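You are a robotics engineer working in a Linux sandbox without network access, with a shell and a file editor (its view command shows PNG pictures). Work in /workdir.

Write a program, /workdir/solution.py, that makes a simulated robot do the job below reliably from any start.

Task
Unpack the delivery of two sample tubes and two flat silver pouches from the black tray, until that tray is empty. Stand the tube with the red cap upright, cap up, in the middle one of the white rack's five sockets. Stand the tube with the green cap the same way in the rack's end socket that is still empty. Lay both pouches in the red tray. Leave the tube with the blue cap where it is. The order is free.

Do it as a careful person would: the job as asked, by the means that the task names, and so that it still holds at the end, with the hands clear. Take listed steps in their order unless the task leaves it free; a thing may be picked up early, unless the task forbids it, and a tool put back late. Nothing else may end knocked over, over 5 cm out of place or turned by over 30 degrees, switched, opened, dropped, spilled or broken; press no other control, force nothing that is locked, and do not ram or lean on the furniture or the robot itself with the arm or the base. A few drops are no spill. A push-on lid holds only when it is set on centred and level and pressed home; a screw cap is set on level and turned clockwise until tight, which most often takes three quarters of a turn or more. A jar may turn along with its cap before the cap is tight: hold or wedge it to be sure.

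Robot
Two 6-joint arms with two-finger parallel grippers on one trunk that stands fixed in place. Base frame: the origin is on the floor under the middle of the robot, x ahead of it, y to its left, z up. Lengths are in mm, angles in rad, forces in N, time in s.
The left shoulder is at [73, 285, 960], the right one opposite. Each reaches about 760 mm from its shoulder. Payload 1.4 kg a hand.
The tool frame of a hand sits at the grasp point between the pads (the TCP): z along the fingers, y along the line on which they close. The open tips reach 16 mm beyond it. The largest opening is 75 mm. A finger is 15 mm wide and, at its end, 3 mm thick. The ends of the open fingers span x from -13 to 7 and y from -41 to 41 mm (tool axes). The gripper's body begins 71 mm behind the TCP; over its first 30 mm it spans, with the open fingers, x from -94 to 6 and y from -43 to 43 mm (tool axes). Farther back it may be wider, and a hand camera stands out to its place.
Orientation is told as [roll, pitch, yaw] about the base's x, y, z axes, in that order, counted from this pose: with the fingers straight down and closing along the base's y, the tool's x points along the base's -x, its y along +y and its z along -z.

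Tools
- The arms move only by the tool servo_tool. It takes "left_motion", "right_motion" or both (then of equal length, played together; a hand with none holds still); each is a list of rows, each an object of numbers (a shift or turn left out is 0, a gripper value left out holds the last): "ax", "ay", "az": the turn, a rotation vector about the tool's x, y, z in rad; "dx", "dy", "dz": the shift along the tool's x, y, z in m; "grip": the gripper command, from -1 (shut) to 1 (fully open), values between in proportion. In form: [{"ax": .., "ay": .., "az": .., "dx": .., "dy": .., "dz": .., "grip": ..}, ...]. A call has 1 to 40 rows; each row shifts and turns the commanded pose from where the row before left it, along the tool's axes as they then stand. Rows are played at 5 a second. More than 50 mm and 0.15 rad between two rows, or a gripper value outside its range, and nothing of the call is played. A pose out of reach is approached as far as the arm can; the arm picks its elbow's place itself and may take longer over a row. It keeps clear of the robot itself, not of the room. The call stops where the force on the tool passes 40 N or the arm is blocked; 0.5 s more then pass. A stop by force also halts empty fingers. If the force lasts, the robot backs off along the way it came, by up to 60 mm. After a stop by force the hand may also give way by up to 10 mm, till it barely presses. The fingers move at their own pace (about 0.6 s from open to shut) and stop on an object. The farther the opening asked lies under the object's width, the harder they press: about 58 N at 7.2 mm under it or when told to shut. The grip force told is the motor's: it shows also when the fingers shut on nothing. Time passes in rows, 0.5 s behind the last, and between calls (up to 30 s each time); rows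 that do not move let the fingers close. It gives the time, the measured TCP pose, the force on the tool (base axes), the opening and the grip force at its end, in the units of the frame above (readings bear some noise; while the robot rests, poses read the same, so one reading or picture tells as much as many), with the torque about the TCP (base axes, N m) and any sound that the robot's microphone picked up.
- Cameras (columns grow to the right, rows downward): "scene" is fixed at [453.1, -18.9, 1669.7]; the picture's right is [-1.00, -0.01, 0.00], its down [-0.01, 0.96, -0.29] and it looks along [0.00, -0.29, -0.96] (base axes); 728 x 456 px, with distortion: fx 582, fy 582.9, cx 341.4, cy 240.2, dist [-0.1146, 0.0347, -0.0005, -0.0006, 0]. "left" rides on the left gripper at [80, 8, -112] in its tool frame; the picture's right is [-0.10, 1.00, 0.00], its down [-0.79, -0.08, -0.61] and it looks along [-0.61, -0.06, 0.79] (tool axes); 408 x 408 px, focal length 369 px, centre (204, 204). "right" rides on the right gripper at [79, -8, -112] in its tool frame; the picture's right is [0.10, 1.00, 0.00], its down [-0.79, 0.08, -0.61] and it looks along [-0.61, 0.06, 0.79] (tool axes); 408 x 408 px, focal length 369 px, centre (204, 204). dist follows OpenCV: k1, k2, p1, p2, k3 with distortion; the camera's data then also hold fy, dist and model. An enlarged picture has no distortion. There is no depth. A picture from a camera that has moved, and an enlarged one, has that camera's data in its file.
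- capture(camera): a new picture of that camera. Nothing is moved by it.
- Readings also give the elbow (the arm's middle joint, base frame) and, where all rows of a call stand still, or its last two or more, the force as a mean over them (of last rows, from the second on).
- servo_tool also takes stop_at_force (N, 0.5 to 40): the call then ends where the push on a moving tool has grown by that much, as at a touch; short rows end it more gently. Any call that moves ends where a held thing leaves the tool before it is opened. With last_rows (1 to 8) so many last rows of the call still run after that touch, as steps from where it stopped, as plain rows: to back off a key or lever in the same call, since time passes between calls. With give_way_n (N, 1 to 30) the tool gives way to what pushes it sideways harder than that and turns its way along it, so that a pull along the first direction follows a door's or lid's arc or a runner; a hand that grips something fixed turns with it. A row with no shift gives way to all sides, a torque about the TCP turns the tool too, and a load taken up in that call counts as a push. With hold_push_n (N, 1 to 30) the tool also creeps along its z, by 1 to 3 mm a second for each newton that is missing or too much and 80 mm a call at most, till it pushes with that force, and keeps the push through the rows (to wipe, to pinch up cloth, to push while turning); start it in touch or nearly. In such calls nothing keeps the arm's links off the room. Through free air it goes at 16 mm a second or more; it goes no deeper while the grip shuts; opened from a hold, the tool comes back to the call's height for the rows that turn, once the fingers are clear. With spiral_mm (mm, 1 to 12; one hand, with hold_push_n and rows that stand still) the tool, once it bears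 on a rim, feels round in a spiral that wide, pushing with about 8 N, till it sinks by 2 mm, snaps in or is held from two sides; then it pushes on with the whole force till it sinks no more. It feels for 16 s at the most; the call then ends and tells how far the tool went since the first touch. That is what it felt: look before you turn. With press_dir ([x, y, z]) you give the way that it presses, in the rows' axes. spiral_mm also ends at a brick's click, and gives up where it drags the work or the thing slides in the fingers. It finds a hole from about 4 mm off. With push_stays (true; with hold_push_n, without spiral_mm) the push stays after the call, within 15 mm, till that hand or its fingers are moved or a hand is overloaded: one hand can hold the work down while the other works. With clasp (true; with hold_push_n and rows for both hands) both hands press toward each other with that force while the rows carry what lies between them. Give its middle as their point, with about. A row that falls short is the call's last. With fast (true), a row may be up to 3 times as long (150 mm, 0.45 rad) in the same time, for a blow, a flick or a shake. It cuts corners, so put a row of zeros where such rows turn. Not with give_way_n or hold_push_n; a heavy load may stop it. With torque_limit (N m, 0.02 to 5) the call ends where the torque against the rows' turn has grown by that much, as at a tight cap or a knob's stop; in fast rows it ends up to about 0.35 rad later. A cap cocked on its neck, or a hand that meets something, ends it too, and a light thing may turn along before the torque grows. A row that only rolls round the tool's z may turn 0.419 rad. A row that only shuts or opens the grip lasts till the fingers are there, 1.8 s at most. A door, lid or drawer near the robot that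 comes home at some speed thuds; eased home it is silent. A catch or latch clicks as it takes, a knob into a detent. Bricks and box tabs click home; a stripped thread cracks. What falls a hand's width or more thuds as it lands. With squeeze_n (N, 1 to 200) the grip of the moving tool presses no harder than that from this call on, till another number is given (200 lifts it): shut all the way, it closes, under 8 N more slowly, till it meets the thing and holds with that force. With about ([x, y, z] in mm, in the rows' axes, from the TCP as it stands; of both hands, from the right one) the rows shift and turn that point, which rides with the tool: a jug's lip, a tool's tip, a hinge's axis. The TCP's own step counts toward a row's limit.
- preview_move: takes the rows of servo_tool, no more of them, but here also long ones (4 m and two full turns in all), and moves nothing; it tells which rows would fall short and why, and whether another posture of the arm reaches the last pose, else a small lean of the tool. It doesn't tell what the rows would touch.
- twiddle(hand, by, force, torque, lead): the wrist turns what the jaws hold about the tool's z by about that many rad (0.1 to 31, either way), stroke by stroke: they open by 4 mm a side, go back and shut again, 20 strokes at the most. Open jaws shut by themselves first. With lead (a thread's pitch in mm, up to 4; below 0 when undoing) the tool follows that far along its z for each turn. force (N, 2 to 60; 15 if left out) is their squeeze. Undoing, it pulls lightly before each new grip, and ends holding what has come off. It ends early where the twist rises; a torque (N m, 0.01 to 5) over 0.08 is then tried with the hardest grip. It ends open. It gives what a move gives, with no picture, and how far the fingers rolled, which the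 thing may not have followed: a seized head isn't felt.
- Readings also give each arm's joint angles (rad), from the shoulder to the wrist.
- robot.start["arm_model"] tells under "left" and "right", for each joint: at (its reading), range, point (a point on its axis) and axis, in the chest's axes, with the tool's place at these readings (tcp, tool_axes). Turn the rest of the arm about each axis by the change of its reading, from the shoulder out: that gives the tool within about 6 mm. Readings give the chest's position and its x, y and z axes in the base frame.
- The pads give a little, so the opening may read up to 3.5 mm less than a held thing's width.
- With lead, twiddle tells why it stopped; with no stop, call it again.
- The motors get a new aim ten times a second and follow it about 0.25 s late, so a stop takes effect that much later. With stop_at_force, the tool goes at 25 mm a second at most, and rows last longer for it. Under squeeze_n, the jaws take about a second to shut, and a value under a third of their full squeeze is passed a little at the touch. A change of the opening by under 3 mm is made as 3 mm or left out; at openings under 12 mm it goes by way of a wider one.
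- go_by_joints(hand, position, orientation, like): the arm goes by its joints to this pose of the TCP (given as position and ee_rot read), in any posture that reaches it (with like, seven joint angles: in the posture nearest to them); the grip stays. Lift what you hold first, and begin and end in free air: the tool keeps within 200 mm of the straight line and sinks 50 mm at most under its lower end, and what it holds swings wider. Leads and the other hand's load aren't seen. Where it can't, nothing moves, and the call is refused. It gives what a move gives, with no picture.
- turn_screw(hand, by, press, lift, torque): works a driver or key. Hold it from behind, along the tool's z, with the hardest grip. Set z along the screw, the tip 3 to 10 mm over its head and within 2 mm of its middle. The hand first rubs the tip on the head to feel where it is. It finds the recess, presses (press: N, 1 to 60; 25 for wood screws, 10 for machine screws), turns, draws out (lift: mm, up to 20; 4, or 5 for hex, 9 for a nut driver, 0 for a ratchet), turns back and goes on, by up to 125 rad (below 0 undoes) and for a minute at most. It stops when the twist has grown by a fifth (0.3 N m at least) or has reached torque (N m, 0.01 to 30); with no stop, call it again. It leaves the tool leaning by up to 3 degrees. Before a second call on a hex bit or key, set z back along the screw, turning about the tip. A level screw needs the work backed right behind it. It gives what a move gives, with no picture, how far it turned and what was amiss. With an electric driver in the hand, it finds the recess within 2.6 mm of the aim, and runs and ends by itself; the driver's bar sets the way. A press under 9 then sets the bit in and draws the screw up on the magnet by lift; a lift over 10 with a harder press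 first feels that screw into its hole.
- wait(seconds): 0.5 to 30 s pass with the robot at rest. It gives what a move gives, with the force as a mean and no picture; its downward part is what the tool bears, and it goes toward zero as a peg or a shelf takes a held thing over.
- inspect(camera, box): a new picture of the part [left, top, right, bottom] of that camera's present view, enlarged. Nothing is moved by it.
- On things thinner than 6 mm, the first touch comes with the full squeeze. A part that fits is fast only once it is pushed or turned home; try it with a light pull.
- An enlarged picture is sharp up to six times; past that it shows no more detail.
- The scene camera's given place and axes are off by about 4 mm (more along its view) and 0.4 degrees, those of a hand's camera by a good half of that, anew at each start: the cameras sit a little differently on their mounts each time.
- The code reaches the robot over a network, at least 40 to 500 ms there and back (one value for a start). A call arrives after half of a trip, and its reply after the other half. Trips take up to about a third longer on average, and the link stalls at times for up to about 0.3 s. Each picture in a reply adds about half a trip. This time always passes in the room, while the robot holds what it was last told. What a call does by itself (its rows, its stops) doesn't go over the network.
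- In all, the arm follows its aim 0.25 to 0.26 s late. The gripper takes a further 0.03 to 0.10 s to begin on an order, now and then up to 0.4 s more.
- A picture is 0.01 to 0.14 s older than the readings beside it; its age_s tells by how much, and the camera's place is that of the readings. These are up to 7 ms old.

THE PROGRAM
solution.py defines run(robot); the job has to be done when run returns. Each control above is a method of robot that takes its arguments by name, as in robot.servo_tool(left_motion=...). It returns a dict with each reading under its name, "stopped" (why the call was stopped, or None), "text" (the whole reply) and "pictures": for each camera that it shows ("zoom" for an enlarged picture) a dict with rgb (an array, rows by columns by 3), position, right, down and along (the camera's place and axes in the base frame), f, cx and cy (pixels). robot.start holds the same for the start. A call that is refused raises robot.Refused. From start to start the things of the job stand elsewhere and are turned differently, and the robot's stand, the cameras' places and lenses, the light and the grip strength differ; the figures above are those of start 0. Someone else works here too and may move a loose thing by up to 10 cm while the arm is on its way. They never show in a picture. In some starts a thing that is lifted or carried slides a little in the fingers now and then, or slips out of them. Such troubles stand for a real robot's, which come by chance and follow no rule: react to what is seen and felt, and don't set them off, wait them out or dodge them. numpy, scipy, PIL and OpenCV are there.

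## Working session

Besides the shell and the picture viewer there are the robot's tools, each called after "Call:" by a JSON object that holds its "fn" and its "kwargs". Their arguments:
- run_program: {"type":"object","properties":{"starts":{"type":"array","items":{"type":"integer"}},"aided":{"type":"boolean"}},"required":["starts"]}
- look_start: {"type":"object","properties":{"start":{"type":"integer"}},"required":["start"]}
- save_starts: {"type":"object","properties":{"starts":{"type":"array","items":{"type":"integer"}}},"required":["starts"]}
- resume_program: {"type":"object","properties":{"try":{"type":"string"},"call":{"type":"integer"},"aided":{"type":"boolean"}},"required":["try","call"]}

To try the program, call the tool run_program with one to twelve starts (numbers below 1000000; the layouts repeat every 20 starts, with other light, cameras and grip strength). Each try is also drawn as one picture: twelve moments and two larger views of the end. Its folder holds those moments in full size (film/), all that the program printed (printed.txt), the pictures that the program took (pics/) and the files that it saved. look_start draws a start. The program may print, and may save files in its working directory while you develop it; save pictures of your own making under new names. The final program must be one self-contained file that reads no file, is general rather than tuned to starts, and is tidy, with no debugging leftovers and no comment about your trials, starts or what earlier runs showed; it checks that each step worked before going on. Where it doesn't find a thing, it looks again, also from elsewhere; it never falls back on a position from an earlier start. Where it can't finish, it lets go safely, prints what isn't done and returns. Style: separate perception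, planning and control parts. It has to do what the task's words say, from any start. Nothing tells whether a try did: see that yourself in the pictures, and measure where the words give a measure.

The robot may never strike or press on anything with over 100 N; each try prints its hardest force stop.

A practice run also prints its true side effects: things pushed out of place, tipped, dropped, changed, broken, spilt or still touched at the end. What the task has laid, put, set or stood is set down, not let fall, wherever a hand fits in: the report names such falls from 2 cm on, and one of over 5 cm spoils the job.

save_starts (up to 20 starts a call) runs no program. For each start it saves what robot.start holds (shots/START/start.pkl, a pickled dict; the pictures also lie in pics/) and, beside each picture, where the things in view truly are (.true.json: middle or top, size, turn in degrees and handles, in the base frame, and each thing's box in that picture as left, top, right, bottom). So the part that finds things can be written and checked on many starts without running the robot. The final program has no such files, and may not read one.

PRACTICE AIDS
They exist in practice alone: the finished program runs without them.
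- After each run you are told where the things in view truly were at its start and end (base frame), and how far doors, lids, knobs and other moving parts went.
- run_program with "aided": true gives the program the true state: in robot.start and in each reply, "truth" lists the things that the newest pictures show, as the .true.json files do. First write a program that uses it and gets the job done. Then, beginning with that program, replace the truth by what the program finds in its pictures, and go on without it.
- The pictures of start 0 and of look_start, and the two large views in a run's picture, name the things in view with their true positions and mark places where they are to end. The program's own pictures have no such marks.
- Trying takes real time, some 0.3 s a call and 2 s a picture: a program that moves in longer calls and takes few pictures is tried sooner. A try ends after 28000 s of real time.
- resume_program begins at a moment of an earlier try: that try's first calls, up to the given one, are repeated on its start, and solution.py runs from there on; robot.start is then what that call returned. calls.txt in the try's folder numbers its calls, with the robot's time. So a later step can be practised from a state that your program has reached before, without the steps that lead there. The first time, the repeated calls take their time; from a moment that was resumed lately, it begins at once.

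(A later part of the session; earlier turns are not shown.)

```bash
cd /workdir && ls && wc -l src/*.py dev/*.py && cat dev/build.sh && cat src/0_head.py src/1_vision.py
```

```text
__pycache__
dev
pics
runs
shots
solution.py
src
start0
  104 src/0_head.py
  421 src/1_vision.py
  205 src/2_things.py
   63 src/3_plan.py
   93 src/4_control.py
  169 src/5_job.py
  102 dev/base0.py
   43 dev/debug.py
   23 dev/e1.py
   12 dev/e2.py
    9 dev/e3.py
   25 dev/e4.py
   34 dev/e5.py
  103 dev/fit0.py
   18 dev/lib.py
   11 dev/mont.py
   17 dev/util.py
 1452 total
#!/bin/bash
# build.sh [extra files]: development build with logging
cd /workdir; cat src/*.py "$@" dev/debug.py > solution.py; python3 -m py_compile solution.py; date
"""Unpack two sample tubes and two pouches from the black tray.

Parts: geometry, perception (pictures -> places of things and of the hand),
planning (places -> hand poses), control (hand poses -> robot calls), the job.
Lengths are in mm, angles in rad.
"""
from dataclasses import dataclass, field

import cv2
import numpy as np

# ----------------------------------------------------------------------------
# Geometry
# ----------------------------------------------------------------------------

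UP = np.array([0.0, 0.0, 1.0])
FINGERS_DOWN = np.diag([-1.0, 1.0, -1.0])
DEG = np.pi / 180


def turn(vector):
    return cv2.Rodrigues(np.asarray(vector, float))[0]


def turn_vector(matrix):
    return cv2.Rodrigues(np.ascontiguousarray(matrix))[0].ravel()


def unit(vector):
    return vector / (np.linalg.norm(vector, axis=-1, keepdims=True) + 1e-12)


def wrap(angle, period=2 * np.pi):
    return (angle + period / 2) % period - period / 2


def bearing(vector):
    return float(np.arctan2(vector[1], vector[0]))


def level(angle):
    """The level unit vector with this bearing."""
    return np.array([np.cos(angle), np.sin(angle), 0.0])


def apart(a, b):
    """Distance between two points as seen from above."""
    return float(np.hypot(a[0] - b[0], a[1] - b[1]))


def lean(axis):
    """Angle between an axis and the vertical."""
    return float(np.arccos(np.clip(axis[2], -1, 1)))


def swing(a, b):
    """The shortest turn that takes unit vector a to unit vector b."""
    normal = np.cross(a, b)
    return turn(unit(normal) * np.arctan2(np.linalg.norm(normal), a @ b))


@dataclass(frozen=True, eq=False)
class Pose:
    p: np.ndarray
    R: np.ndarray = field(default_factory=lambda: np.eye(3))

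    @staticmethod
    def flat(x, y, z, yaw=0.0):
        return Pose(np.array([x, y, z], float), turn(UP * yaw))

    @property
    def yaw(self):
        return bearing(self.R[:, 0])

    @property
    def axis(self):
        return self.R[:, 2]

    def __mul__(self, other):
        return Pose(self.p + self.R @ other.p, self.R @ other.R)

    def inverse(self):
        return Pose(-self.R.T @ self.p, self.R.T)

    def outer(self, points):
        return np.asarray(points, float) @ self.R.T + self.p

    def inner(self, points):
        return (np.asarray(points, float) - self.p) @ self.R

    def shifted(self, shift):
        return Pose(self.p + shift, self.R)

    def at_height(self, z):
        return Pose(np.array([self.p[0], self.p[1], z]), self.R)

    def toward(self, other, share):
        return Pose(self.p + share * (other.p - self.p),
                    self.R @ turn(share * turn_vector(self.R.T @ other.R)))

    def angle_to(self, other):
        return float(np.linalg.norm(turn_vector(self.R.T @ other.R)))


# ----------------------------------------------------------------------------
# Perception: pictures, shapes and fitting
# ----------------------------------------------------------------------------

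class View:
    """A picture with its lens, the pose of its camera and a mask of usable pixels."""

    def __init__(self, picture):
        self.rgb = cv2.GaussianBlur(np.asarray(picture["rgb"], np.float32), (0, 0), 0.8)
        axes = np.array([picture["right"], picture["down"], picture["along"]], float).T
        u, _, vt = np.linalg.svd(axes)
        self.pose = Pose(np.array(picture["position"], float), u @ vt)
        self.focal = np.array([picture["f"], picture.get("fy", picture["f"])], float)
        self.centre = np.array([picture["cx"], picture["cy"]], float)
        self.dist = np.array(picture.get("dist", np.zeros(5)), float)
        self.usable = np.ones(self.rgb.shape[:2], np.uint8)
        self._channels = {}

    def pixels(self, local):
        """Pixels of points given in the camera's frame; far outside for unseen ones."""
        depth = np.maximum(local[..., 2], 1.0)
        x, y = local[..., 0] / depth, local[..., 1] / depth
        r2 = x * x + y * y
        if self.dist.any():
            k1, k2, p1, p2, k3 = self.dist
            gain = np.where(r2 < 1.5, 1 + r2 * (k1 + r2 * (k2 + r2 * k3)), 1.0)
            x, y = (x * gain + 2 * p1 * x * y + p2 * (r2 + 2 * x * x),
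                    y * gain + 2 * p2 * x * y + p1 * (r2 + 2 * y * y))
        return np.clip(np.stack([x, y], -1) * self.focal + self.centre, -9000, 9000)

    def project(self, points):
        return self.pixels(self.pose.inner(points))

    def ray(self, pixel):
        seen = ((np.asarray(pixel, float) - self.centre) / self.focal).reshape(1, 1, 2)
        x, y = cv2.undistortPoints(seen, np.eye(3), self.dist).ravel()
        return self.pose.R @ unit(np.array([x, y, 1.0]))

    def on_level(self, pixel, z):
        ray = self.ray(pixel)
        return self.pose.p + ray * (z - self.pose.p[2]) / min(ray[2], -1e-3)

    @staticmethod
    def sample(image, pixels):
        at = np.asarray(pixels, np.float32) - 0.5
        return cv2.remap(image, at[..., 0], at[..., 1], cv2.INTER_LINEAR,
                         borderMode=cv2.BORDER_REPLICATE)

    def sees(self, pixels, border=2):
        height, width = self.usable.shape
        u, v = pixels[..., 0], pixels[..., 1]
        inside = (u > border) & (u < width - border) & (v > border) & (v < height - border)
        return inside & (self.usable[np.clip(v, 0, height - 1).astype(int),
                                     np.clip(u, 0, width - 1).astype(int)] > 0)

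    def silhouette(self, points, margin=0):
        """Mask of the convex hull of these points."""
        mask = np.zeros_like(self.usable)
        local = self.pose.inner(points)
        local = local[local[:, 2] > 15]
        if len(local) >= 3:
            hull = cv2.convexHull(self.pixels(local).astype(np.int32))
            cv2.fillConvexPoly(mask, hull, 1)
            if margin:
                cv2.polylines(mask, [hull], True, 1, 2 * margin)
        return mask > 0

    def channel(self, name):
        """An image that is high on things of that kind and steps down at their edges."""
        if name not in self._channels:
            r, g, b = cv2.split(self.rgb)
            self._channels[name] = {
                "dark": lambda: (b - r - g) / 100,
                "white": lambda: b / 100,
                "red": lambda: (r - 1.3 * g) / 70,
                "green": lambda: (g - 1.2 * r) / 60,
                "blue": lambda: (b - 1.2 * r) / 80,
            }[name]()
        return self._channels[name]

    def learn_channel(self, name, colour):
        """Add a channel that is high where the picture has this colour."""
        self._channels[name] = -np.minimum(np.linalg.norm(self.rgb - colour, axis=2), 110) / 90

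    def coloured(self, name):
        """Mask of the strongly red, green or blue pixels."""
        r, g, b = cv2.split(self.rgb + 4)
        if name == "red":
            return (r > 2.1 * g) & (r > 2.0 * b) & (r > 55)
        if name == "green":
            return (g > 1.35 * r) & (g > 1.1 * b) & (g > 45)
        return (b > 2.2 * r) & (b > 1.3 * g) & (g > 1.35 * r) & (b > 55)


def block(low, high):
    return np.array([[x, y, z] for x in (low[0], high[0]) for y in (low[1], high[1])
                     for z in (low[2], high[2])], float)


def rounded_outline(half_x, half_y, radius, spacing):
    """Points and outward normals round a rectangle with rounded corners."""
    points, normals = [], []
    for side, (out, along) in enumerate([(half_x, half_y), (half_y, half_x)] * 2):
        frame = turn(UP * side * np.pi / 2)
        straight = along - radius
        for s in np.linspace(-straight, straight, int(2 * straight / spacing) + 1):
            points.append(frame @ [out, s, 0])
            normals.append(frame[:, 0])
        for angle in (22 * DEG, 45 * DEG, 68 * DEG):
            points.append(frame @ ([out - radius, straight, 0] + radius * level(angle)))
            normals.append(frame @ level(angle))
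    return np.array(points), np.array(normals)


def inset(x, y, half_x, half_y):
    """How far inside a rectangle these points lie (below 0 outside)."""
    return np.minimum(half_x - np.abs(x), half_y - np.abs(y))


class Tray:
    """An open tray; its origin is under its middle."""
    FLOOR = 4.0

    def __init__(self, half_x, half_y, height, corner, foot_inset, foot_z, channel):
        self.half = np.array([half_x, half_y])
        self.height, self.channel = height, channel
        self.radius = float(np.hypot(half_x, half_y))
        rim, self.normals = rounded_outline(half_x, half_y, corner, 6)
        self.rings = np.stack([rim + UP * height, rim - self.normals * foot_inset + UP * foot_z])
        self.hull = self.rings.reshape(-1, 3)

    def edges(self, eye):
        """Points of the outline as seen from eye, outward directions and tangents."""
        rays = self.rings - eye
        outermost = ((rays * self.normals).sum(-1) / np.maximum(-rays[..., 2], 1)).argmax(0)
        points = self.rings[outermost, np.arange(len(self.normals))]
        return points, self.normals, np.cross(UP, self.normals)

    def pattern(self, x, y):
        depth = inset(x, y, *self.half)
        return (depth > 0) & (depth < 7), (depth < -2) & (depth > -9)


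class Rack:
    """Five square sockets in a row along x; its origin is under its middle."""
    channel = "white"
    height, FLOOR, PITCH, radius = 40.0, 5.0, 40.0, 118.0
    half = np.array([107.0, 30.0])
    BOXES = ([((-107, -30, 0), (107, 30, 5)), ((-100, 14, 5), (100, 18, 40)),
              ((-100, -18, 5), (100, -14, 40))]
             + [((c - 6, -14, 5), (c + 6, 14, 40)) for c in range(-100, 101, 40)])
    hull = np.vstack([block((-107, -30, 0), (107, 30, 5)), block((-106, -18, 5), (106, 18, 40))])

    def __init__(self):
        lines = []
        for s in (1, -1):
            lines += [((-98, 18 * s, 40), (98, 18 * s, 40), (0, s, 0), 4),
                      ((106 * s, -12, 40), (106 * s, 12, 40), (s, 0, 0), 2),
                      ((-105, 30 * s, 5), (105, 30 * s, 5), (0, s, 0), 6)]
            for c in range(-80, 81, 40):
                lines += [((c - 12, 14 * s, 40), (c + 12, 14 * s, 40), (0, -s, 0), 4),
                          ((c + 14 * s, -12, 40), (c + 14 * s, 12, 40), (-s, 0, 0), 3)]
        samples = []
        for a, b, normal, spacing in lines:
            a, b = np.array(a, float), np.array(b, float)
            count = int(np.linalg.norm(b - a) / spacing)
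            samples += [(a + (b - a) * (i + 0.5) / count, normal, unit(b - a)) for i in range(count)]
        self.points, self.normals, self.tangents = (np.array(c, float) for c in zip(*samples))

    def edges(self, eye):
        points = self.points.copy()
        points[(points[:, 2] < 6) & (((eye - points) * self.normals).sum(1) > 0), 2] = 0
        start = points + 0.3 * self.normals
        rays = eye - start + 1e-9
        clear = np.ones(len(points), bool)
        for low, high in self.BOXES:
            near, far = (low - start) / rays, (high - start) / rays
            enter, leave = np.minimum(near, far).max(1), np.maximum(near, far).min(1)
            clear &= ~((leave > enter) & (enter > 1e-3))
        return points[clear], self.normals[clear], self.tangents[clear]

    def pattern(self, x, y):
        depth = inset(x, y, 106, 18)
        hole = (inset(wrap(x, self.PITCH), y, 14, 14) > 0) & (np.abs(x) < 100)
        return (depth > 0) & ~hole, hole | ((depth < 0) & (depth > -10) & (np.abs(y) < 18))


class Cylinder:
    """A cylinder round z."""

    def __init__(self, radius, low, high, channel, ends=(True, True)):
        self.radius, self.low, self.high = radius, low, high
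        self.channel, self.ends = channel, ends
        self.normals = np.array([level(a) for a in np.arange(0, 360, 9) * DEG])
        self.hull = np.vstack([self.normals * radius + UP * z for z in (low, high)])

    def edges(self, eye):
        points, outward, tangents = [], [], []
        facing = self.normals @ eye > self.radius
        for z, sign, wanted in zip((self.low, self.high), (-1, 1), self.ends):
            normals = self.normals[facing != ((eye[2] - z) * sign > 0)]
            if wanted:
                points.append(normals * self.radius + UP * z)
                outward.append(normals + UP * sign)
                tangents.append(np.cross(UP, normals))
        distance = np.hypot(eye[0], eye[1])
        if distance > self.radius:
            heights = np.arange(self.low + 1.5, self.high - 1, 2.0)[:, None]
            for sign in (-1, 1):
                normal = level(bearing(eye) + sign * np.arccos(self.radius / distance))
                points.append(normal * self.radius + UP * heights)
                outward.append(np.tile(normal, (len(heights), 1)))
                tangents.append(np.tile(UP, (len(heights), 1)))
        return np.vstack(points), np.vstack(outward), np.vstack(tangents)


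BLACK_TRAY = Tray(139.5, 149.5, 28.3, 12.0, 1.5, 4.0, "dark")
RED_TRAY = Tray(90.5, 70.5, 28.5, 14.0, 3.0, 1.5, "red")
FIXTURES = {"black tray": BLACK_TRAY, "red tray": RED_TRAY, "rack": Rack()}
RACK = FIXTURES["rack"]

# A tube's origin is the middle of its foot.
TUBE_LENGTH, CAP_HEIGHT, CAP_RADIUS = 85.0, 11.0, 11.6
CAP_MIDDLE = TUBE_LENGTH - CAP_HEIGHT / 2
CAPS = {colour: Cylinder(CAP_RADIUS, TUBE_LENGTH - CAP_HEIGHT, TUBE_LENGTH, colour)
        for colour in ("red", "green", "blue")}
FILLING = Cylinder(8.8, 1.0, 50.0, "filling", ends=(True, False))
TUBE = Cylinder(CAP_RADIUS, 0.0, TUBE_LENGTH, None)
POUCH_HALF, POUCH_THICKNESS = np.array([69.0, 47.0]), 12.0


@dataclass
class Edges:
    """Where the outline of one shape was found in a picture."""
    points: np.ndarray
    normals: np.ndarray
    found: np.ndarray
    weights: np.ndarray

    def misses(self, view, local):
        return ((view.pixels(local.outer(self.points)) - self.found) * self.normals).sum(1)


def find_edges(view, shape, local, reach, free=None):
    """Seek a shape's outline within reach pixels; local is its pose in the camera's frame."""
    points, outward, tangents = shape.edges(local.inner(np.zeros(3)))
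    pixels = view.pixels(local.outer(points))
    keep = view.sees(pixels, 3) & (local.outer(points)[:, 2] > 20)
    if free is not None:
        keep[keep] = free[pixels[keep, 1].astype(int), pixels[keep, 0].astype(int)]
    points, outward, tangents, pixels = points[keep], outward[keep], tangents[keep], pixels[keep]
    if not len(points):
        return Edges(points, pixels, pixels, np.zeros(0))
    along = unit(view.pixels(local.outer(points + 0.5 * tangents)) - pixels)
    normals = np.stack([-along[:, 1], along[:, 0]], 1)
    outside = view.pixels(local.outer(points + 0.5 * outward)) - pixels
    normals *= np.sign((outside * normals).sum(1))[:, None]
    steps = np.arange(-reach - 1.5, reach + 1.6, 0.5)
    lines = pixels[:, None] + normals[:, None] * steps[:, None]
    image = view.channel(shape.channel)
    profile = sum(view.sample(image, lines + along[:, None] * s) for s in (-1.5, 0, 1.5)) / 3
    drop, steps = profile[:, :-4] - profile[:, 4:], steps[2:-2]
    merit = np.minimum(drop, 0.3 + 0.05 * drop) * np.exp(-0.5 * (steps / reach) ** 2)
    rows, best = np.arange(len(points)), merit[:, 1:-1].argmax(1) + 1
    for _ in range(3):
        here = drop[rows, best]
        best = np.clip(best + (drop[rows, best + 1] > here) - (drop[rows, best - 1] > here),
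                       1, len(steps) - 2)
    before, peak, after = drop[rows, best - 1], drop[rows, best], drop[rows, best + 1]
    fine = 0.5 * (before - after) / np.minimum(before - 2 * peak + after, -1e-6)
    offsets = steps[best] + 0.5 * np.clip(fine, -1, 1)
    return Edges(points, normals, pixels + normals * offsets[:, None],
                 np.clip((peak - 0.04) / 0.1, 0, 1))


@dataclass
class Fit:
    x: np.ndarray
    covariance: np.ndarray
    matched: np.ndarray
    sought: np.ndarray

    @property
    def shares(self):
        return self.matched / np.maximum(self.sought, 1)


def fit_shapes(view, shapes, place, mean, covariance, reaches, guess=None, free=None):
    """Fit parameters x, under a Gaussian prior, so that the shapes' outlines lie on edges.

    place(x) gives each shape's pose in the camera's frame.
    """
    x = np.array(mean if guess is None else guess, float)
    prior = np.linalg.inv(covariance)
    nudges = np.sqrt(np.diag(covariance)) * 1e-3
    free = free or [None] * len(shapes)
    for reach in reaches:
        edges = [find_edges(view, shape, local, reach, mask)
                 for shape, local, mask in zip(shapes, place(x), free)]

        def misses(at):
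            return [e.misses(view, local) for e, local in zip(edges, place(at))]

        strength = np.concatenate([e.weights for e in edges])
        here = np.concatenate(misses(x))
        slope = np.stack([(np.concatenate(misses(x + step)) - here) / step.sum()
                          for step in np.diag(nudges)], 1)
        change = np.zeros_like(x)
        for _ in range(5):
            weights = 0.5 * strength / (1 + ((here + slope @ change) / (reach / 3)) ** 2) ** 2
            information = (slope.T * weights) @ slope + prior
            change = -np.linalg.solve(information, (slope.T * weights) @ here + prior @ (x - mean))
        x = x + change
    matched = [(e.weights * (np.abs(m) < 1.5)).sum() for e, m in zip(edges, misses(x))]
    return Fit(x, np.linalg.inv(information), np.array(matched),
               np.array([len(e.weights) for e in edges]))


def spread(*deviations):
    return np.diag(np.square(np.array(deviations, float)))


class Plan:
    """A view redrawn as seen from above, true to scale on one level."""

    def __init__(self, view, z, region, step):
        (x0, y0), (x1, y1) = region
        self.view, self.z, self.step = view, z, step
        self.x, self.y = np.meshgrid(np.arange(x0, x1, step), np.arange(y0, y1, step))
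        self.pixels = view.project(np.stack([self.x, self.y, np.full_like(self.x, z)], -1))
        self.seen = view.sees(self.pixels)

    def redraw(self, image):
        return self.view.sample(np.asarray(image, np.float32), self.pixels)

    def usual(self, values):
        return float(np.median(values[self.seen]))

    def best_match(self, evidence, pattern, radius, angles):
        """Score and pose of the pattern that has most evidence inside and least around it."""
        count = int(radius / self.step) + 1
        x, y = np.meshgrid(*[np.arange(-count, count + 1) * self.step] * 2)
        evidence = np.where(self.seen, evidence, 0).astype(np.float32)
        best = (-np.inf, None)
        for angle in angles:
            c, s = np.cos(angle), np.sin(angle)
            inside, around = pattern(c * x + s * y, c * y - s * x)
            kernel = (inside / inside.sum() - around / around.sum()).astype(np.float32)
            scores = cv2.filter2D(evidence, -1, kernel, borderType=cv2.BORDER_CONSTANT)
            at = np.unravel_index(scores.argmax(), scores.shape)
            if scores[at] > best[0]:
                best = (float(scores[at]), Pose.flat(self.x[at], self.y[at], self.z, angle))
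        return best


def around(point, radius):
    return (point[0] - radius, point[1] - radius), (point[0] + radius, point[1] + radius)


def search_fixture(view, shape, bench, region, angles=None):
    """Score and rough pose of a tray or the rack."""
    plan = Plan(view, bench + shape.height, region, 2.0 if shape is RACK else 3.5)
    if not plan.seen.any():
        return 0.0, None
    red, green, blue = cv2.split(np.log(plan.redraw(view.rgb) + 8))
    light, cold = green - plan.usual(green), blue - green - plan.usual(blue - green)
    if shape is RED_TRAY:
        evidence = np.clip(2 * (red - green - 0.4), -0.5, 0.5)
    elif shape is RACK:
        evidence = np.clip(light + np.minimum(2 * cold, 0.3), -0.5, 0.6)
    else:
        evidence = np.clip(np.minimum(-light - 0.3, 5 * (cold - 0.07)), -0.4, 0.4)
    if angles is None:
        angles = np.arange(-90, 90, 3) * DEG
    score, pose = plan.best_match(evidence, shape.pattern, shape.radius + 20, angles)
    return score, pose.at_height(bench)


def refine_fixture(view, shape, pose, reaches=(8, 5, 3, 3), free=None, rise=0.01):
    """A fixture's pose fitted to its edges, and the fit."""
    to_camera = view.pose.inverse()
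    fit = fit_shapes(view, [shape], lambda x: [to_camera * Pose.flat(*x)],
                     np.r_[pose.p, pose.yaw], spread(8, 8, rise, 4 * DEG), reaches, free=[free])
    return Pose.flat(*fit.x), fit


def find_bench(view, region, heights):
    """The height of the bench, from the size at which a tray shows."""
    angles = np.arange(-90, 90, 4.5) * DEG
    for shape in (RED_TRAY, BLACK_TRAY):
        found = [search_fixture(view, shape, z, region, angles) for z in heights]
        found = sorted((f for f in found if f[1]), key=lambda f: -f[0])[:3]
        fits = [refine_fixture(view, shape, pose, (8, 5, 3, 3), rise=40) for _, pose in found]
        fits = [(fit.matched[0], pose.p[2]) for pose, fit in fits if fit.shares[0] > 0.7]
        if fits:
            return max(fits)[1]
    return None


def refine_bench(view, fixtures):
    """The bench's height and the fixtures' poses, fitted together."""
    names, to_camera = list(fixtures), view.pose.inverse()

    def poses(x):
        return [Pose.flat(a, b, x[0], yaw) for a, b, yaw in x[1:].reshape(-1, 3)]

    mean = np.concatenate([[fixtures[names[0]].p[2]]]
                          + [np.r_[fixtures[n].p[:2], fixtures[n].yaw] for n in names])
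    fit = fit_shapes(view, [FIXTURES[n] for n in names], lambda x: [to_camera * p for p in poses(x)],
                     mean, spread(15, *[8, 8, 2 * DEG] * len(names)), (4, 3, 3))
    return float(fit.x[0]), dict(zip(names, poses(fit.x)))


def find_fixture(view, shape, bench, region, free=None):
    _, pose = search_fixture(view, shape, bench, region)
    if pose is None:
        return None
    pose, fit = refine_fixture(view, shape, pose, (5, 3, 3) if shape is RACK else (8, 5, 3, 3), free)
    return pose if fit.shares[0] > 0.4 and fit.matched[0] > 30 else None
```

```bash
cd /workdir && cat src/2_things.py src/3_plan.py src/4_control.py
```

```text
# ----------------------------------------------------------------------------
# Perception: tubes, pouches and the hand's true pose
# ----------------------------------------------------------------------------

def cap_blobs(view, colour, z, hidden=None):
    """Places on level z of the patches that may be a cap of this colour, likeliest first."""
    mask = view.coloured(colour) & (view.usable > 0)
    if hidden is not None:
        mask &= ~hidden
    mask = cv2.morphologyEx(mask.astype(np.uint8), cv2.MORPH_OPEN, np.ones((3, 3), np.uint8))
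    _, _, stats, centres = cv2.connectedComponentsWithStats(mask)
    blobs = []
    for (_, _, width, height, area), centre in zip(stats[1:], centres[1:] + 0.5):
        point = view.on_level(centre, z)
        size = 2 * CAP_RADIUS * view.focal[0] / view.pose.inner(point)[2]
        fullness = area / (np.pi / 4 * size ** 2)
        if 0.25 < fullness < 2.6 and max(width, height) < 2.2 * size and area > 0.4 * width * height:
            blobs.append((abs(np.log(fullness)), point))
    return [point for _, point in sorted(blobs, key=lambda b: b[0])]


def fit_standing_tube(view, colour, foot, rise=1.0):
    """The pose of a tube that stands near foot, and the share of its cap's outline that fits."""
    to_camera = view.pose.inverse()
    size = CAP_RADIUS * view.focal[0] / view.pose.inner(foot + UP * CAP_MIDDLE)[2]
    fit = fit_shapes(view, [CAPS[colour]], lambda x: [to_camera * Pose(x)], foot,
                     spread(10, 10, rise), (max(4, int(size / 2)), 4, 3, 3))
    return Pose(fit.x), (fit.shares[0] if fit.sought[0] > 20 else 0.0)


def learn_filling(view, tube):
    axis = tube.outer([[0, 0, z] for z in range(12, 42, 2)])
    pixels = view.project(axis)
    seen = view.sees(pixels)
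    pixels = pixels[seen] if seen.any() else pixels
    view.learn_channel("filling", np.median(view.sample(view.rgb, pixels[None])[0], axis=0))


def fit_held_tube(view, colour, tool, held):
    """The pose in the hand of a tube last known at held, and whether it shows there."""
    to_camera = view.pose.inverse() * tool
    cap = held.outer(UP * CAP_MIDDLE)

    def in_hand(x):
        turned = turn([x[3], x[4], 0]) @ held.R
        return Pose(cap + x[:3] - turned @ UP * CAP_MIDDLE, turned)

    covariance = spread(5, 1.5, 5, 0.7 * DEG, 8 * DEG)
    centred = fit_shapes(view, [CAPS[colour]], lambda x: [to_camera * in_hand(x)], np.zeros(5),
                         spread(5, 1.5, 5, 0.1 * DEG, 0.5 * DEG), (24, 16, 10, 5, 3))
    best = None
    for pitch in (0, -6, 6, -14, 14, -24, 24):
        guess = centred.x + [0, 0, 0, 0, pitch * DEG]
        learn_filling(view, tool * in_hand(guess))
        fit = fit_shapes(view, [CAPS[colour], FILLING], lambda x: [to_camera * in_hand(x)] * 2,
                         np.zeros(5), covariance, (8, 5, 3, 3), guess)
        merit = fit.shares.sum() - 0.2 * abs(fit.x[4])
        if best is None or merit > best[0]:
            best = (merit, fit)
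    fit = best[1]
    return in_hand(fit.x), fit


def pouch_pattern(x, y):
    depth = inset(x, y, *POUCH_HALF)
    return (depth > 0), (depth < -1) & (depth > -12)


def silver(view, plan):
    """Evidence, from -1 to 1, that a spot of the plan shows foil or label."""
    red, green, blue = cv2.split(np.log(plan.redraw(view.rgb) + 8))
    bright = np.percentile(green[plan.seen], 90)
    grey = np.minimum(blue - red + 0.14, blue - green + 0.11)
    lettering = (blue - red > 0.5) & (blue - green > 0.45)
    evidence = np.clip(np.minimum(4 * (green - bright + 0.7), 20 * grey), -1, 1)
    evidence[lettering] = 1
    size = int(7 / plan.step) | 1
    return cv2.morphologyEx(evidence, cv2.MORPH_CLOSE, np.ones((size, size), np.uint8))


def find_pouches(view, z, region, hidden=None, most=2):
    """Poses (x along the length) of the pouches that lie on level z, with their scores."""
    plan = Plan(view, z, region, 2.5)
    if hidden is not None:
        plan.seen &= plan.redraw(hidden) < 0.5
    if plan.seen.sum() < 100:
        return []
    evidence = silver(view, plan)
    pouches = []
    for _ in range(most):
        score, pose = plan.best_match(evidence, pouch_pattern, 100, np.arange(-90, 90, 3) * DEG)
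        local = pose.inner(np.stack([plan.x, plan.y, np.full_like(plan.x, z)], -1))
        depth = inset(local[..., 0], local[..., 1], *POUCH_HALF)
        covered = (evidence[(depth > 0) & plan.seen] > 0).sum() * plan.step ** 2 / (4 * POUCH_HALF.prod())
        if covered < 0.3:
            break
        pouches.append((pose, covered, score))
        evidence[depth > -4] = -0.3
    return pouches


def mask_own_fingers(view, opening):
    """Strike the gripper out of a hand camera's picture."""
    w, scale = opening, view.usable.shape[1] / 408
    parts = [[(218 - 1.32 * w, 138 - 0.09 * w), (216 - 1.38 * w, 320), (80 - 2.2 * w, 320),
              (100 - 2.0 * w, 268 - 0.2 * w), (168 - 1.41 * w, 200 - 0.3 * w),
              (203 - 1.32 * w, 135 - 0.09 * w)],
             [(204 + 1.3 * w, 138 + 0.1 * w), (198 + 1.25 * w, 190), (196 + 1.3 * w, 380),
              (340 + 2.0 * w, 380), (322 + 1.5 * w, 285), (250 + 1.4 * w, 198 + 0.05 * w),
              (219 + 1.32 * w, 137 + 0.12 * w)],
             [(0, 305), (330 - 1.5 * w, 318), (335 - 1.5 * w, 358), (408, 365), (408, 408), (0, 408)]]
    for part in parts:
        cv2.fillPoly(view.usable, [(np.array(part) * scale).astype(np.int32)], 0)


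class HandError:
    """How the hand's true pose differs from its reading.

    x holds a shift in the base frame, and a shift and a turn in the tool's frame.
    """

    def __init__(self):
        self.x = np.zeros(9)
        self.covariance = spread(6, 6, 8, 4, 4, 4, *[3 * DEG] * 3)
        self.seen_at = None

    def true(self, read, x=None):
        x = self.x if x is None else x
        return (read * Pose(x[3:6], turn(x[6:9]))).shifted(x[:3])

    def read(self, true):
        return true.shifted(-self.x[:3]) * Pose(self.x[3:6], turn(self.x[6:9])).inverse()

    def loosened(self, read):
        """The covariance after the arm has gone on to this pose."""
        if self.seen_at is None:
            return self.covariance
        way = min(np.linalg.norm(read.p - self.seen_at.p), 300)
        angle = min(read.angle_to(self.seen_at), 1.5)
        shift, rotation = 0.4 + 0.008 * way + 2 * angle, (0.1 + 0.001 * way + 0.8 * angle) * DEG
        return self.covariance + spread(*[shift] * 3, 0.1, 0.1, 0.1, *[rotation] * 3)

    def update(self, view, read, mount, fixtures, free):
        """Learn from the fixtures' edges in a hand picture.

        Gives each fixture's refitted pose, the share of its visible outline that fits, and
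        the count of outline points in view.
        """
        names = list(fixtures)
        covariance = np.zeros((9 + 3 * len(names),) * 2)
        covariance[:9, :9] = self.loosened(read)
        covariance[9:, 9:] = spread(*[1.0, 1.0, 0.3 * DEG] * len(names))
        mean = np.r_[self.x, np.zeros(3 * len(names))]

        def poses(x):
            return [Pose.flat(*(fixtures[n].p + [dx, dy, 0]), fixtures[n].yaw + dyaw)
                    for n, (dx, dy, dyaw) in zip(names, x[9:].reshape(-1, 3))]

        def place(x):
            to_camera = (self.true(read, x) * mount).inverse()
            return [to_camera * pose for pose in poses(x)]

        def attempt(guess, reaches):
            return fit_shapes(view, [FIXTURES[n] for n in names], place, mean, covariance,
                              reaches, guess, [free[n] for n in names])

        def merit(fit):
            return fit.matched.sum() - 0.4 * fit.sought.sum()

        if self.seen_at is None:
            guesses = self.rough_guesses(view, names, place, mean)
        else:
            guesses = [mean + np.eye(len(mean))[i] * s for i in range(3) for s in (-4, 4)]
        fits = [attempt(mean, (5, 3, 3)), attempt(mean, (12, 8, 5, 3, 3))]
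        if self.seen_at is None or max(f.matched.sum() / max(f.sought.sum(), 1) for f in fits) < 0.7:
            fits += [attempt(guess, (10, 6, 4, 3, 3)) for guess in guesses]
        fit = max(fits, key=merit)
        good = fit.matched.sum() > max(25, 0.5 * fit.sought.sum())
        if good:
            self.x, self.covariance, self.seen_at = fit.x[:9], fit.covariance[:9, :9], read
        return good, {n: found for n, found in zip(names, zip(poses(fit.x), fit.shares, fit.sought))}

    @staticmethod
    def rough_guesses(view, names, place, mean):
        """The errors, out of a coarse grid, under which the fixtures' outlines fit best."""
        blurred = [cv2.GaussianBlur(view.channel(FIXTURES[n].channel), (0, 0), 5) for n in names]
        outlines = [FIXTURES[n].edges(local.inner(np.zeros(3))) for n, local in zip(names, place(mean))]
        scored = []
        angles = np.arange(-6, 6.1, 2) * DEG
        for roll in angles:
            for pitch in np.arange(-9, 9.1, 1.5) * DEG:
                for yaw in angles:
                    x = mean.copy()
                    x[6:9] = roll, pitch, yaw
                    score = 0.0
                    for image, local, (points, normals, _) in zip(blurred, place(x), outlines):
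                        pixels = view.pixels(local.outer([points - 3 * normals, points + 3 * normals]))
                        inner, outer = view.sample(image, pixels)
                        score += np.clip(inner - outer, -0.3, 0.3)[view.sees(pixels).all(0)].sum()
                    scored.append((score, x))
        guesses = [x for _, x in sorted(scored, key=lambda s: -s[0])[:6]]
        sideways = [np.eye(len(mean))[i] * s for i in (0, 1) for s in (-10, 10)]
        return guesses + [x + shift for x in [mean] + guesses[:2] for shift in sideways]


# ----------------------------------------------------------------------------
# Planning
# ----------------------------------------------------------------------------

FINGERTIPS = np.array([-3.0, 0.0, 16.0])
FULL_OPENING = 75.0


def hand_pose(point, heading, tilt, roll=0.0):
    """The hand at a point, its fingers leaning from straight down by tilt toward heading."""
    return Pose(np.array(point, float),
                turn(UP * heading) @ turn([0, -tilt, 0]) @ FINGERS_DOWN @ turn(UP * roll))


class Reach:
    """The kinematics of one arm."""
    LIMIT_MARGIN, LEAST_ELBOW = 0.07, 0.5

    def __init__(self, start, side):
        model = start["arm_model"][side]
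        chest = Pose(np.array(start["chest position"], float), np.array(start["chest axes"], float).T)
        self.joints = [i for i, axis in enumerate(model["axis"]) if np.linalg.norm(axis) > 0.5]
        self.home = np.array(model["at"])[self.joints]
        self.points = chest.outer(np.array(model["point"])[self.joints])
        self.axes = unit(np.array(model["axis"])[self.joints] @ chest.R.T)
        self.tool = chest * Pose(np.array(model["tcp"], float),
                                 turn(turn_vector(np.array(model["tool_axes"], float).T)))
        self.limits = np.array(model["range"])[self.joints] + [self.LIMIT_MARGIN, -self.LIMIT_MARGIN]
        self.limits[2, 0] = self.LEAST_ELBOW
        self.shoulder = self.points[0]

    def outward(self, point):
        return bearing(point - self.shoulder)

    def forward(self, angles):
        """The tool's pose and the Jacobian."""
        link, points, axes = Pose(np.zeros(3)), [], []
        for point, axis, angle in zip(self.points, self.axes, angles - self.home):
            points.append(link.outer(point))
            axes.append(link.R @ axis)
            turned = turn(axis * angle)
            link = link * Pose(point - turned @ point, turned)
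        tool, axes = link * self.tool, np.array(axes)
        return tool, np.vstack([np.cross(axes, tool.p - np.array(points)).T, axes.T])

    def solve(self, pose, angles=None):
        """Joint angles that reach the pose well within the limits, or None."""
        angles = np.clip(self.home if angles is None else angles, *self.limits.T)
        scale, last = np.array([1, 1, 1, 200, 200, 200]), np.inf
        for _ in range(40):
            tool, jacobian = self.forward(angles)
            error = np.r_[pose.p - tool.p, turn_vector(pose.R @ tool.R.T)] * scale
            size = np.linalg.norm(error)
            if size < 0.3:
                return angles
            if abs(last - size) < 0.01:
                break
            jacobian, last = jacobian * scale[:, None], size
            step = np.linalg.solve(jacobian.T @ jacobian + 25 * np.eye(6), jacobian.T @ error)
            angles = np.clip(angles + step * min(1, 0.5 / np.abs(step).max()), *self.limits.T)
        return None


# ----------------------------------------------------------------------------
# Control
# ----------------------------------------------------------------------------

class Arm:
    """Moves one hand through true poses and keeps track of the commanded one."""

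    def __init__(self, robot, side):
        self.robot, self.side = robot, side
        self.reply = robot.start
        self.reach = Reach(robot.start, side)
        self.error = HandError()
        self.aim = self.reading
        self.asked_opening = self.opening

    def _value(self, name):
        return self.reply[f"{self.side}_{name}"]

    @property
    def reading(self):
        roll, pitch, yaw = self._value("ee_rot")
        return Pose(np.array(self._value("position"), float),
                    turn(UP * yaw) @ turn([0, pitch, 0]) @ turn([roll, 0, 0]) @ FINGERS_DOWN)

    @property
    def pose(self):
        return self.error.true(self.reading)

    @property
    def target(self):
        return self.error.true(self.aim)

    @property
    def opening(self):
        return float(self._value("gripper_width"))

    @property
    def grip_force(self):
        return float(self._value("grasp_force"))

    def reaches(self, pose):
        return self.reach.solve(self.error.read(pose)) is not None

    def play(self, aims, openings=None, **options):
        """Command a row for each aim; gives the reason if the robot stopped early."""
        for first in range(0, len(aims), 40):
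            rows, before = [], self.aim
            for i, aim in enumerate(aims[first:first + 40], first):
                step = before.inverse() * aim
                values = np.r_[step.p / 1000, turn_vector(step.R)]
                rows.append(dict(zip(("dx", "dy", "dz", "ax", "ay", "az"), map(float, values))))
                if openings is not None:
                    self.asked_opening = float(np.clip(openings[i], 0, FULL_OPENING))
                    rows[-1]["grip"] = 2 * self.asked_opening / FULL_OPENING - 1
                before = aim
            self.reply = self.robot.servo_tool(**{f"{self.side}_motion": rows}, **options)
            self.aim = self.reading if self.reply["stopped"] else before
            if self.reply["stopped"]:
                return self.reply["stopped"]
        return None

    def move(self, *poses, pace=30.0, opening=None, **options):
        """Go through the poses in straight lines, by about pace mm a row, and come to rest."""
        aims, before = [], self.aim
        for pose in poses:
            goal = self.error.read(pose)
            rows = max(np.linalg.norm(goal.p - before.p) / pace, before.angle_to(goal) / 0.1)
            rows = int(np.ceil(rows + 0.5))
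            shares = np.arange(1, rows + 1) / rows
            shares -= 0.35 * np.sin(2 * np.pi * shares) / (2 * np.pi)
            aims += [before.toward(goal, share) for share in shares]
            before = goal
        aims.append(before)
        return self.play(aims, None if opening is None else [opening] * len(aims), **options)

    def settle(self, pose, across=1.5, up=3.0, tries=5):
        """Move the command until the hand rests at the pose, in spite of the joints' friction."""
        for attempt in range(tries + 1):
            here = self.pose
            close = apart(here.p, pose.p) < across and abs(here.p[2] - pose.p[2]) < up
            if close and here.angle_to(pose) < 1.2 * DEG:
                return True
            if attempt == tries or np.linalg.norm(self.target.p - pose.p) > 30:
                break
            if self.move(Pose(self.target.p + pose.p - here.p, pose.R @ here.R.T @ self.target.R)):
                break
        return False

    def grip(self, opening, rows=3, **options):
        openings = np.linspace(self.asked_opening, opening, rows + 1)[1:]
        return self.play([self.aim] * (rows + 1), list(openings) + [opening], **options)
```

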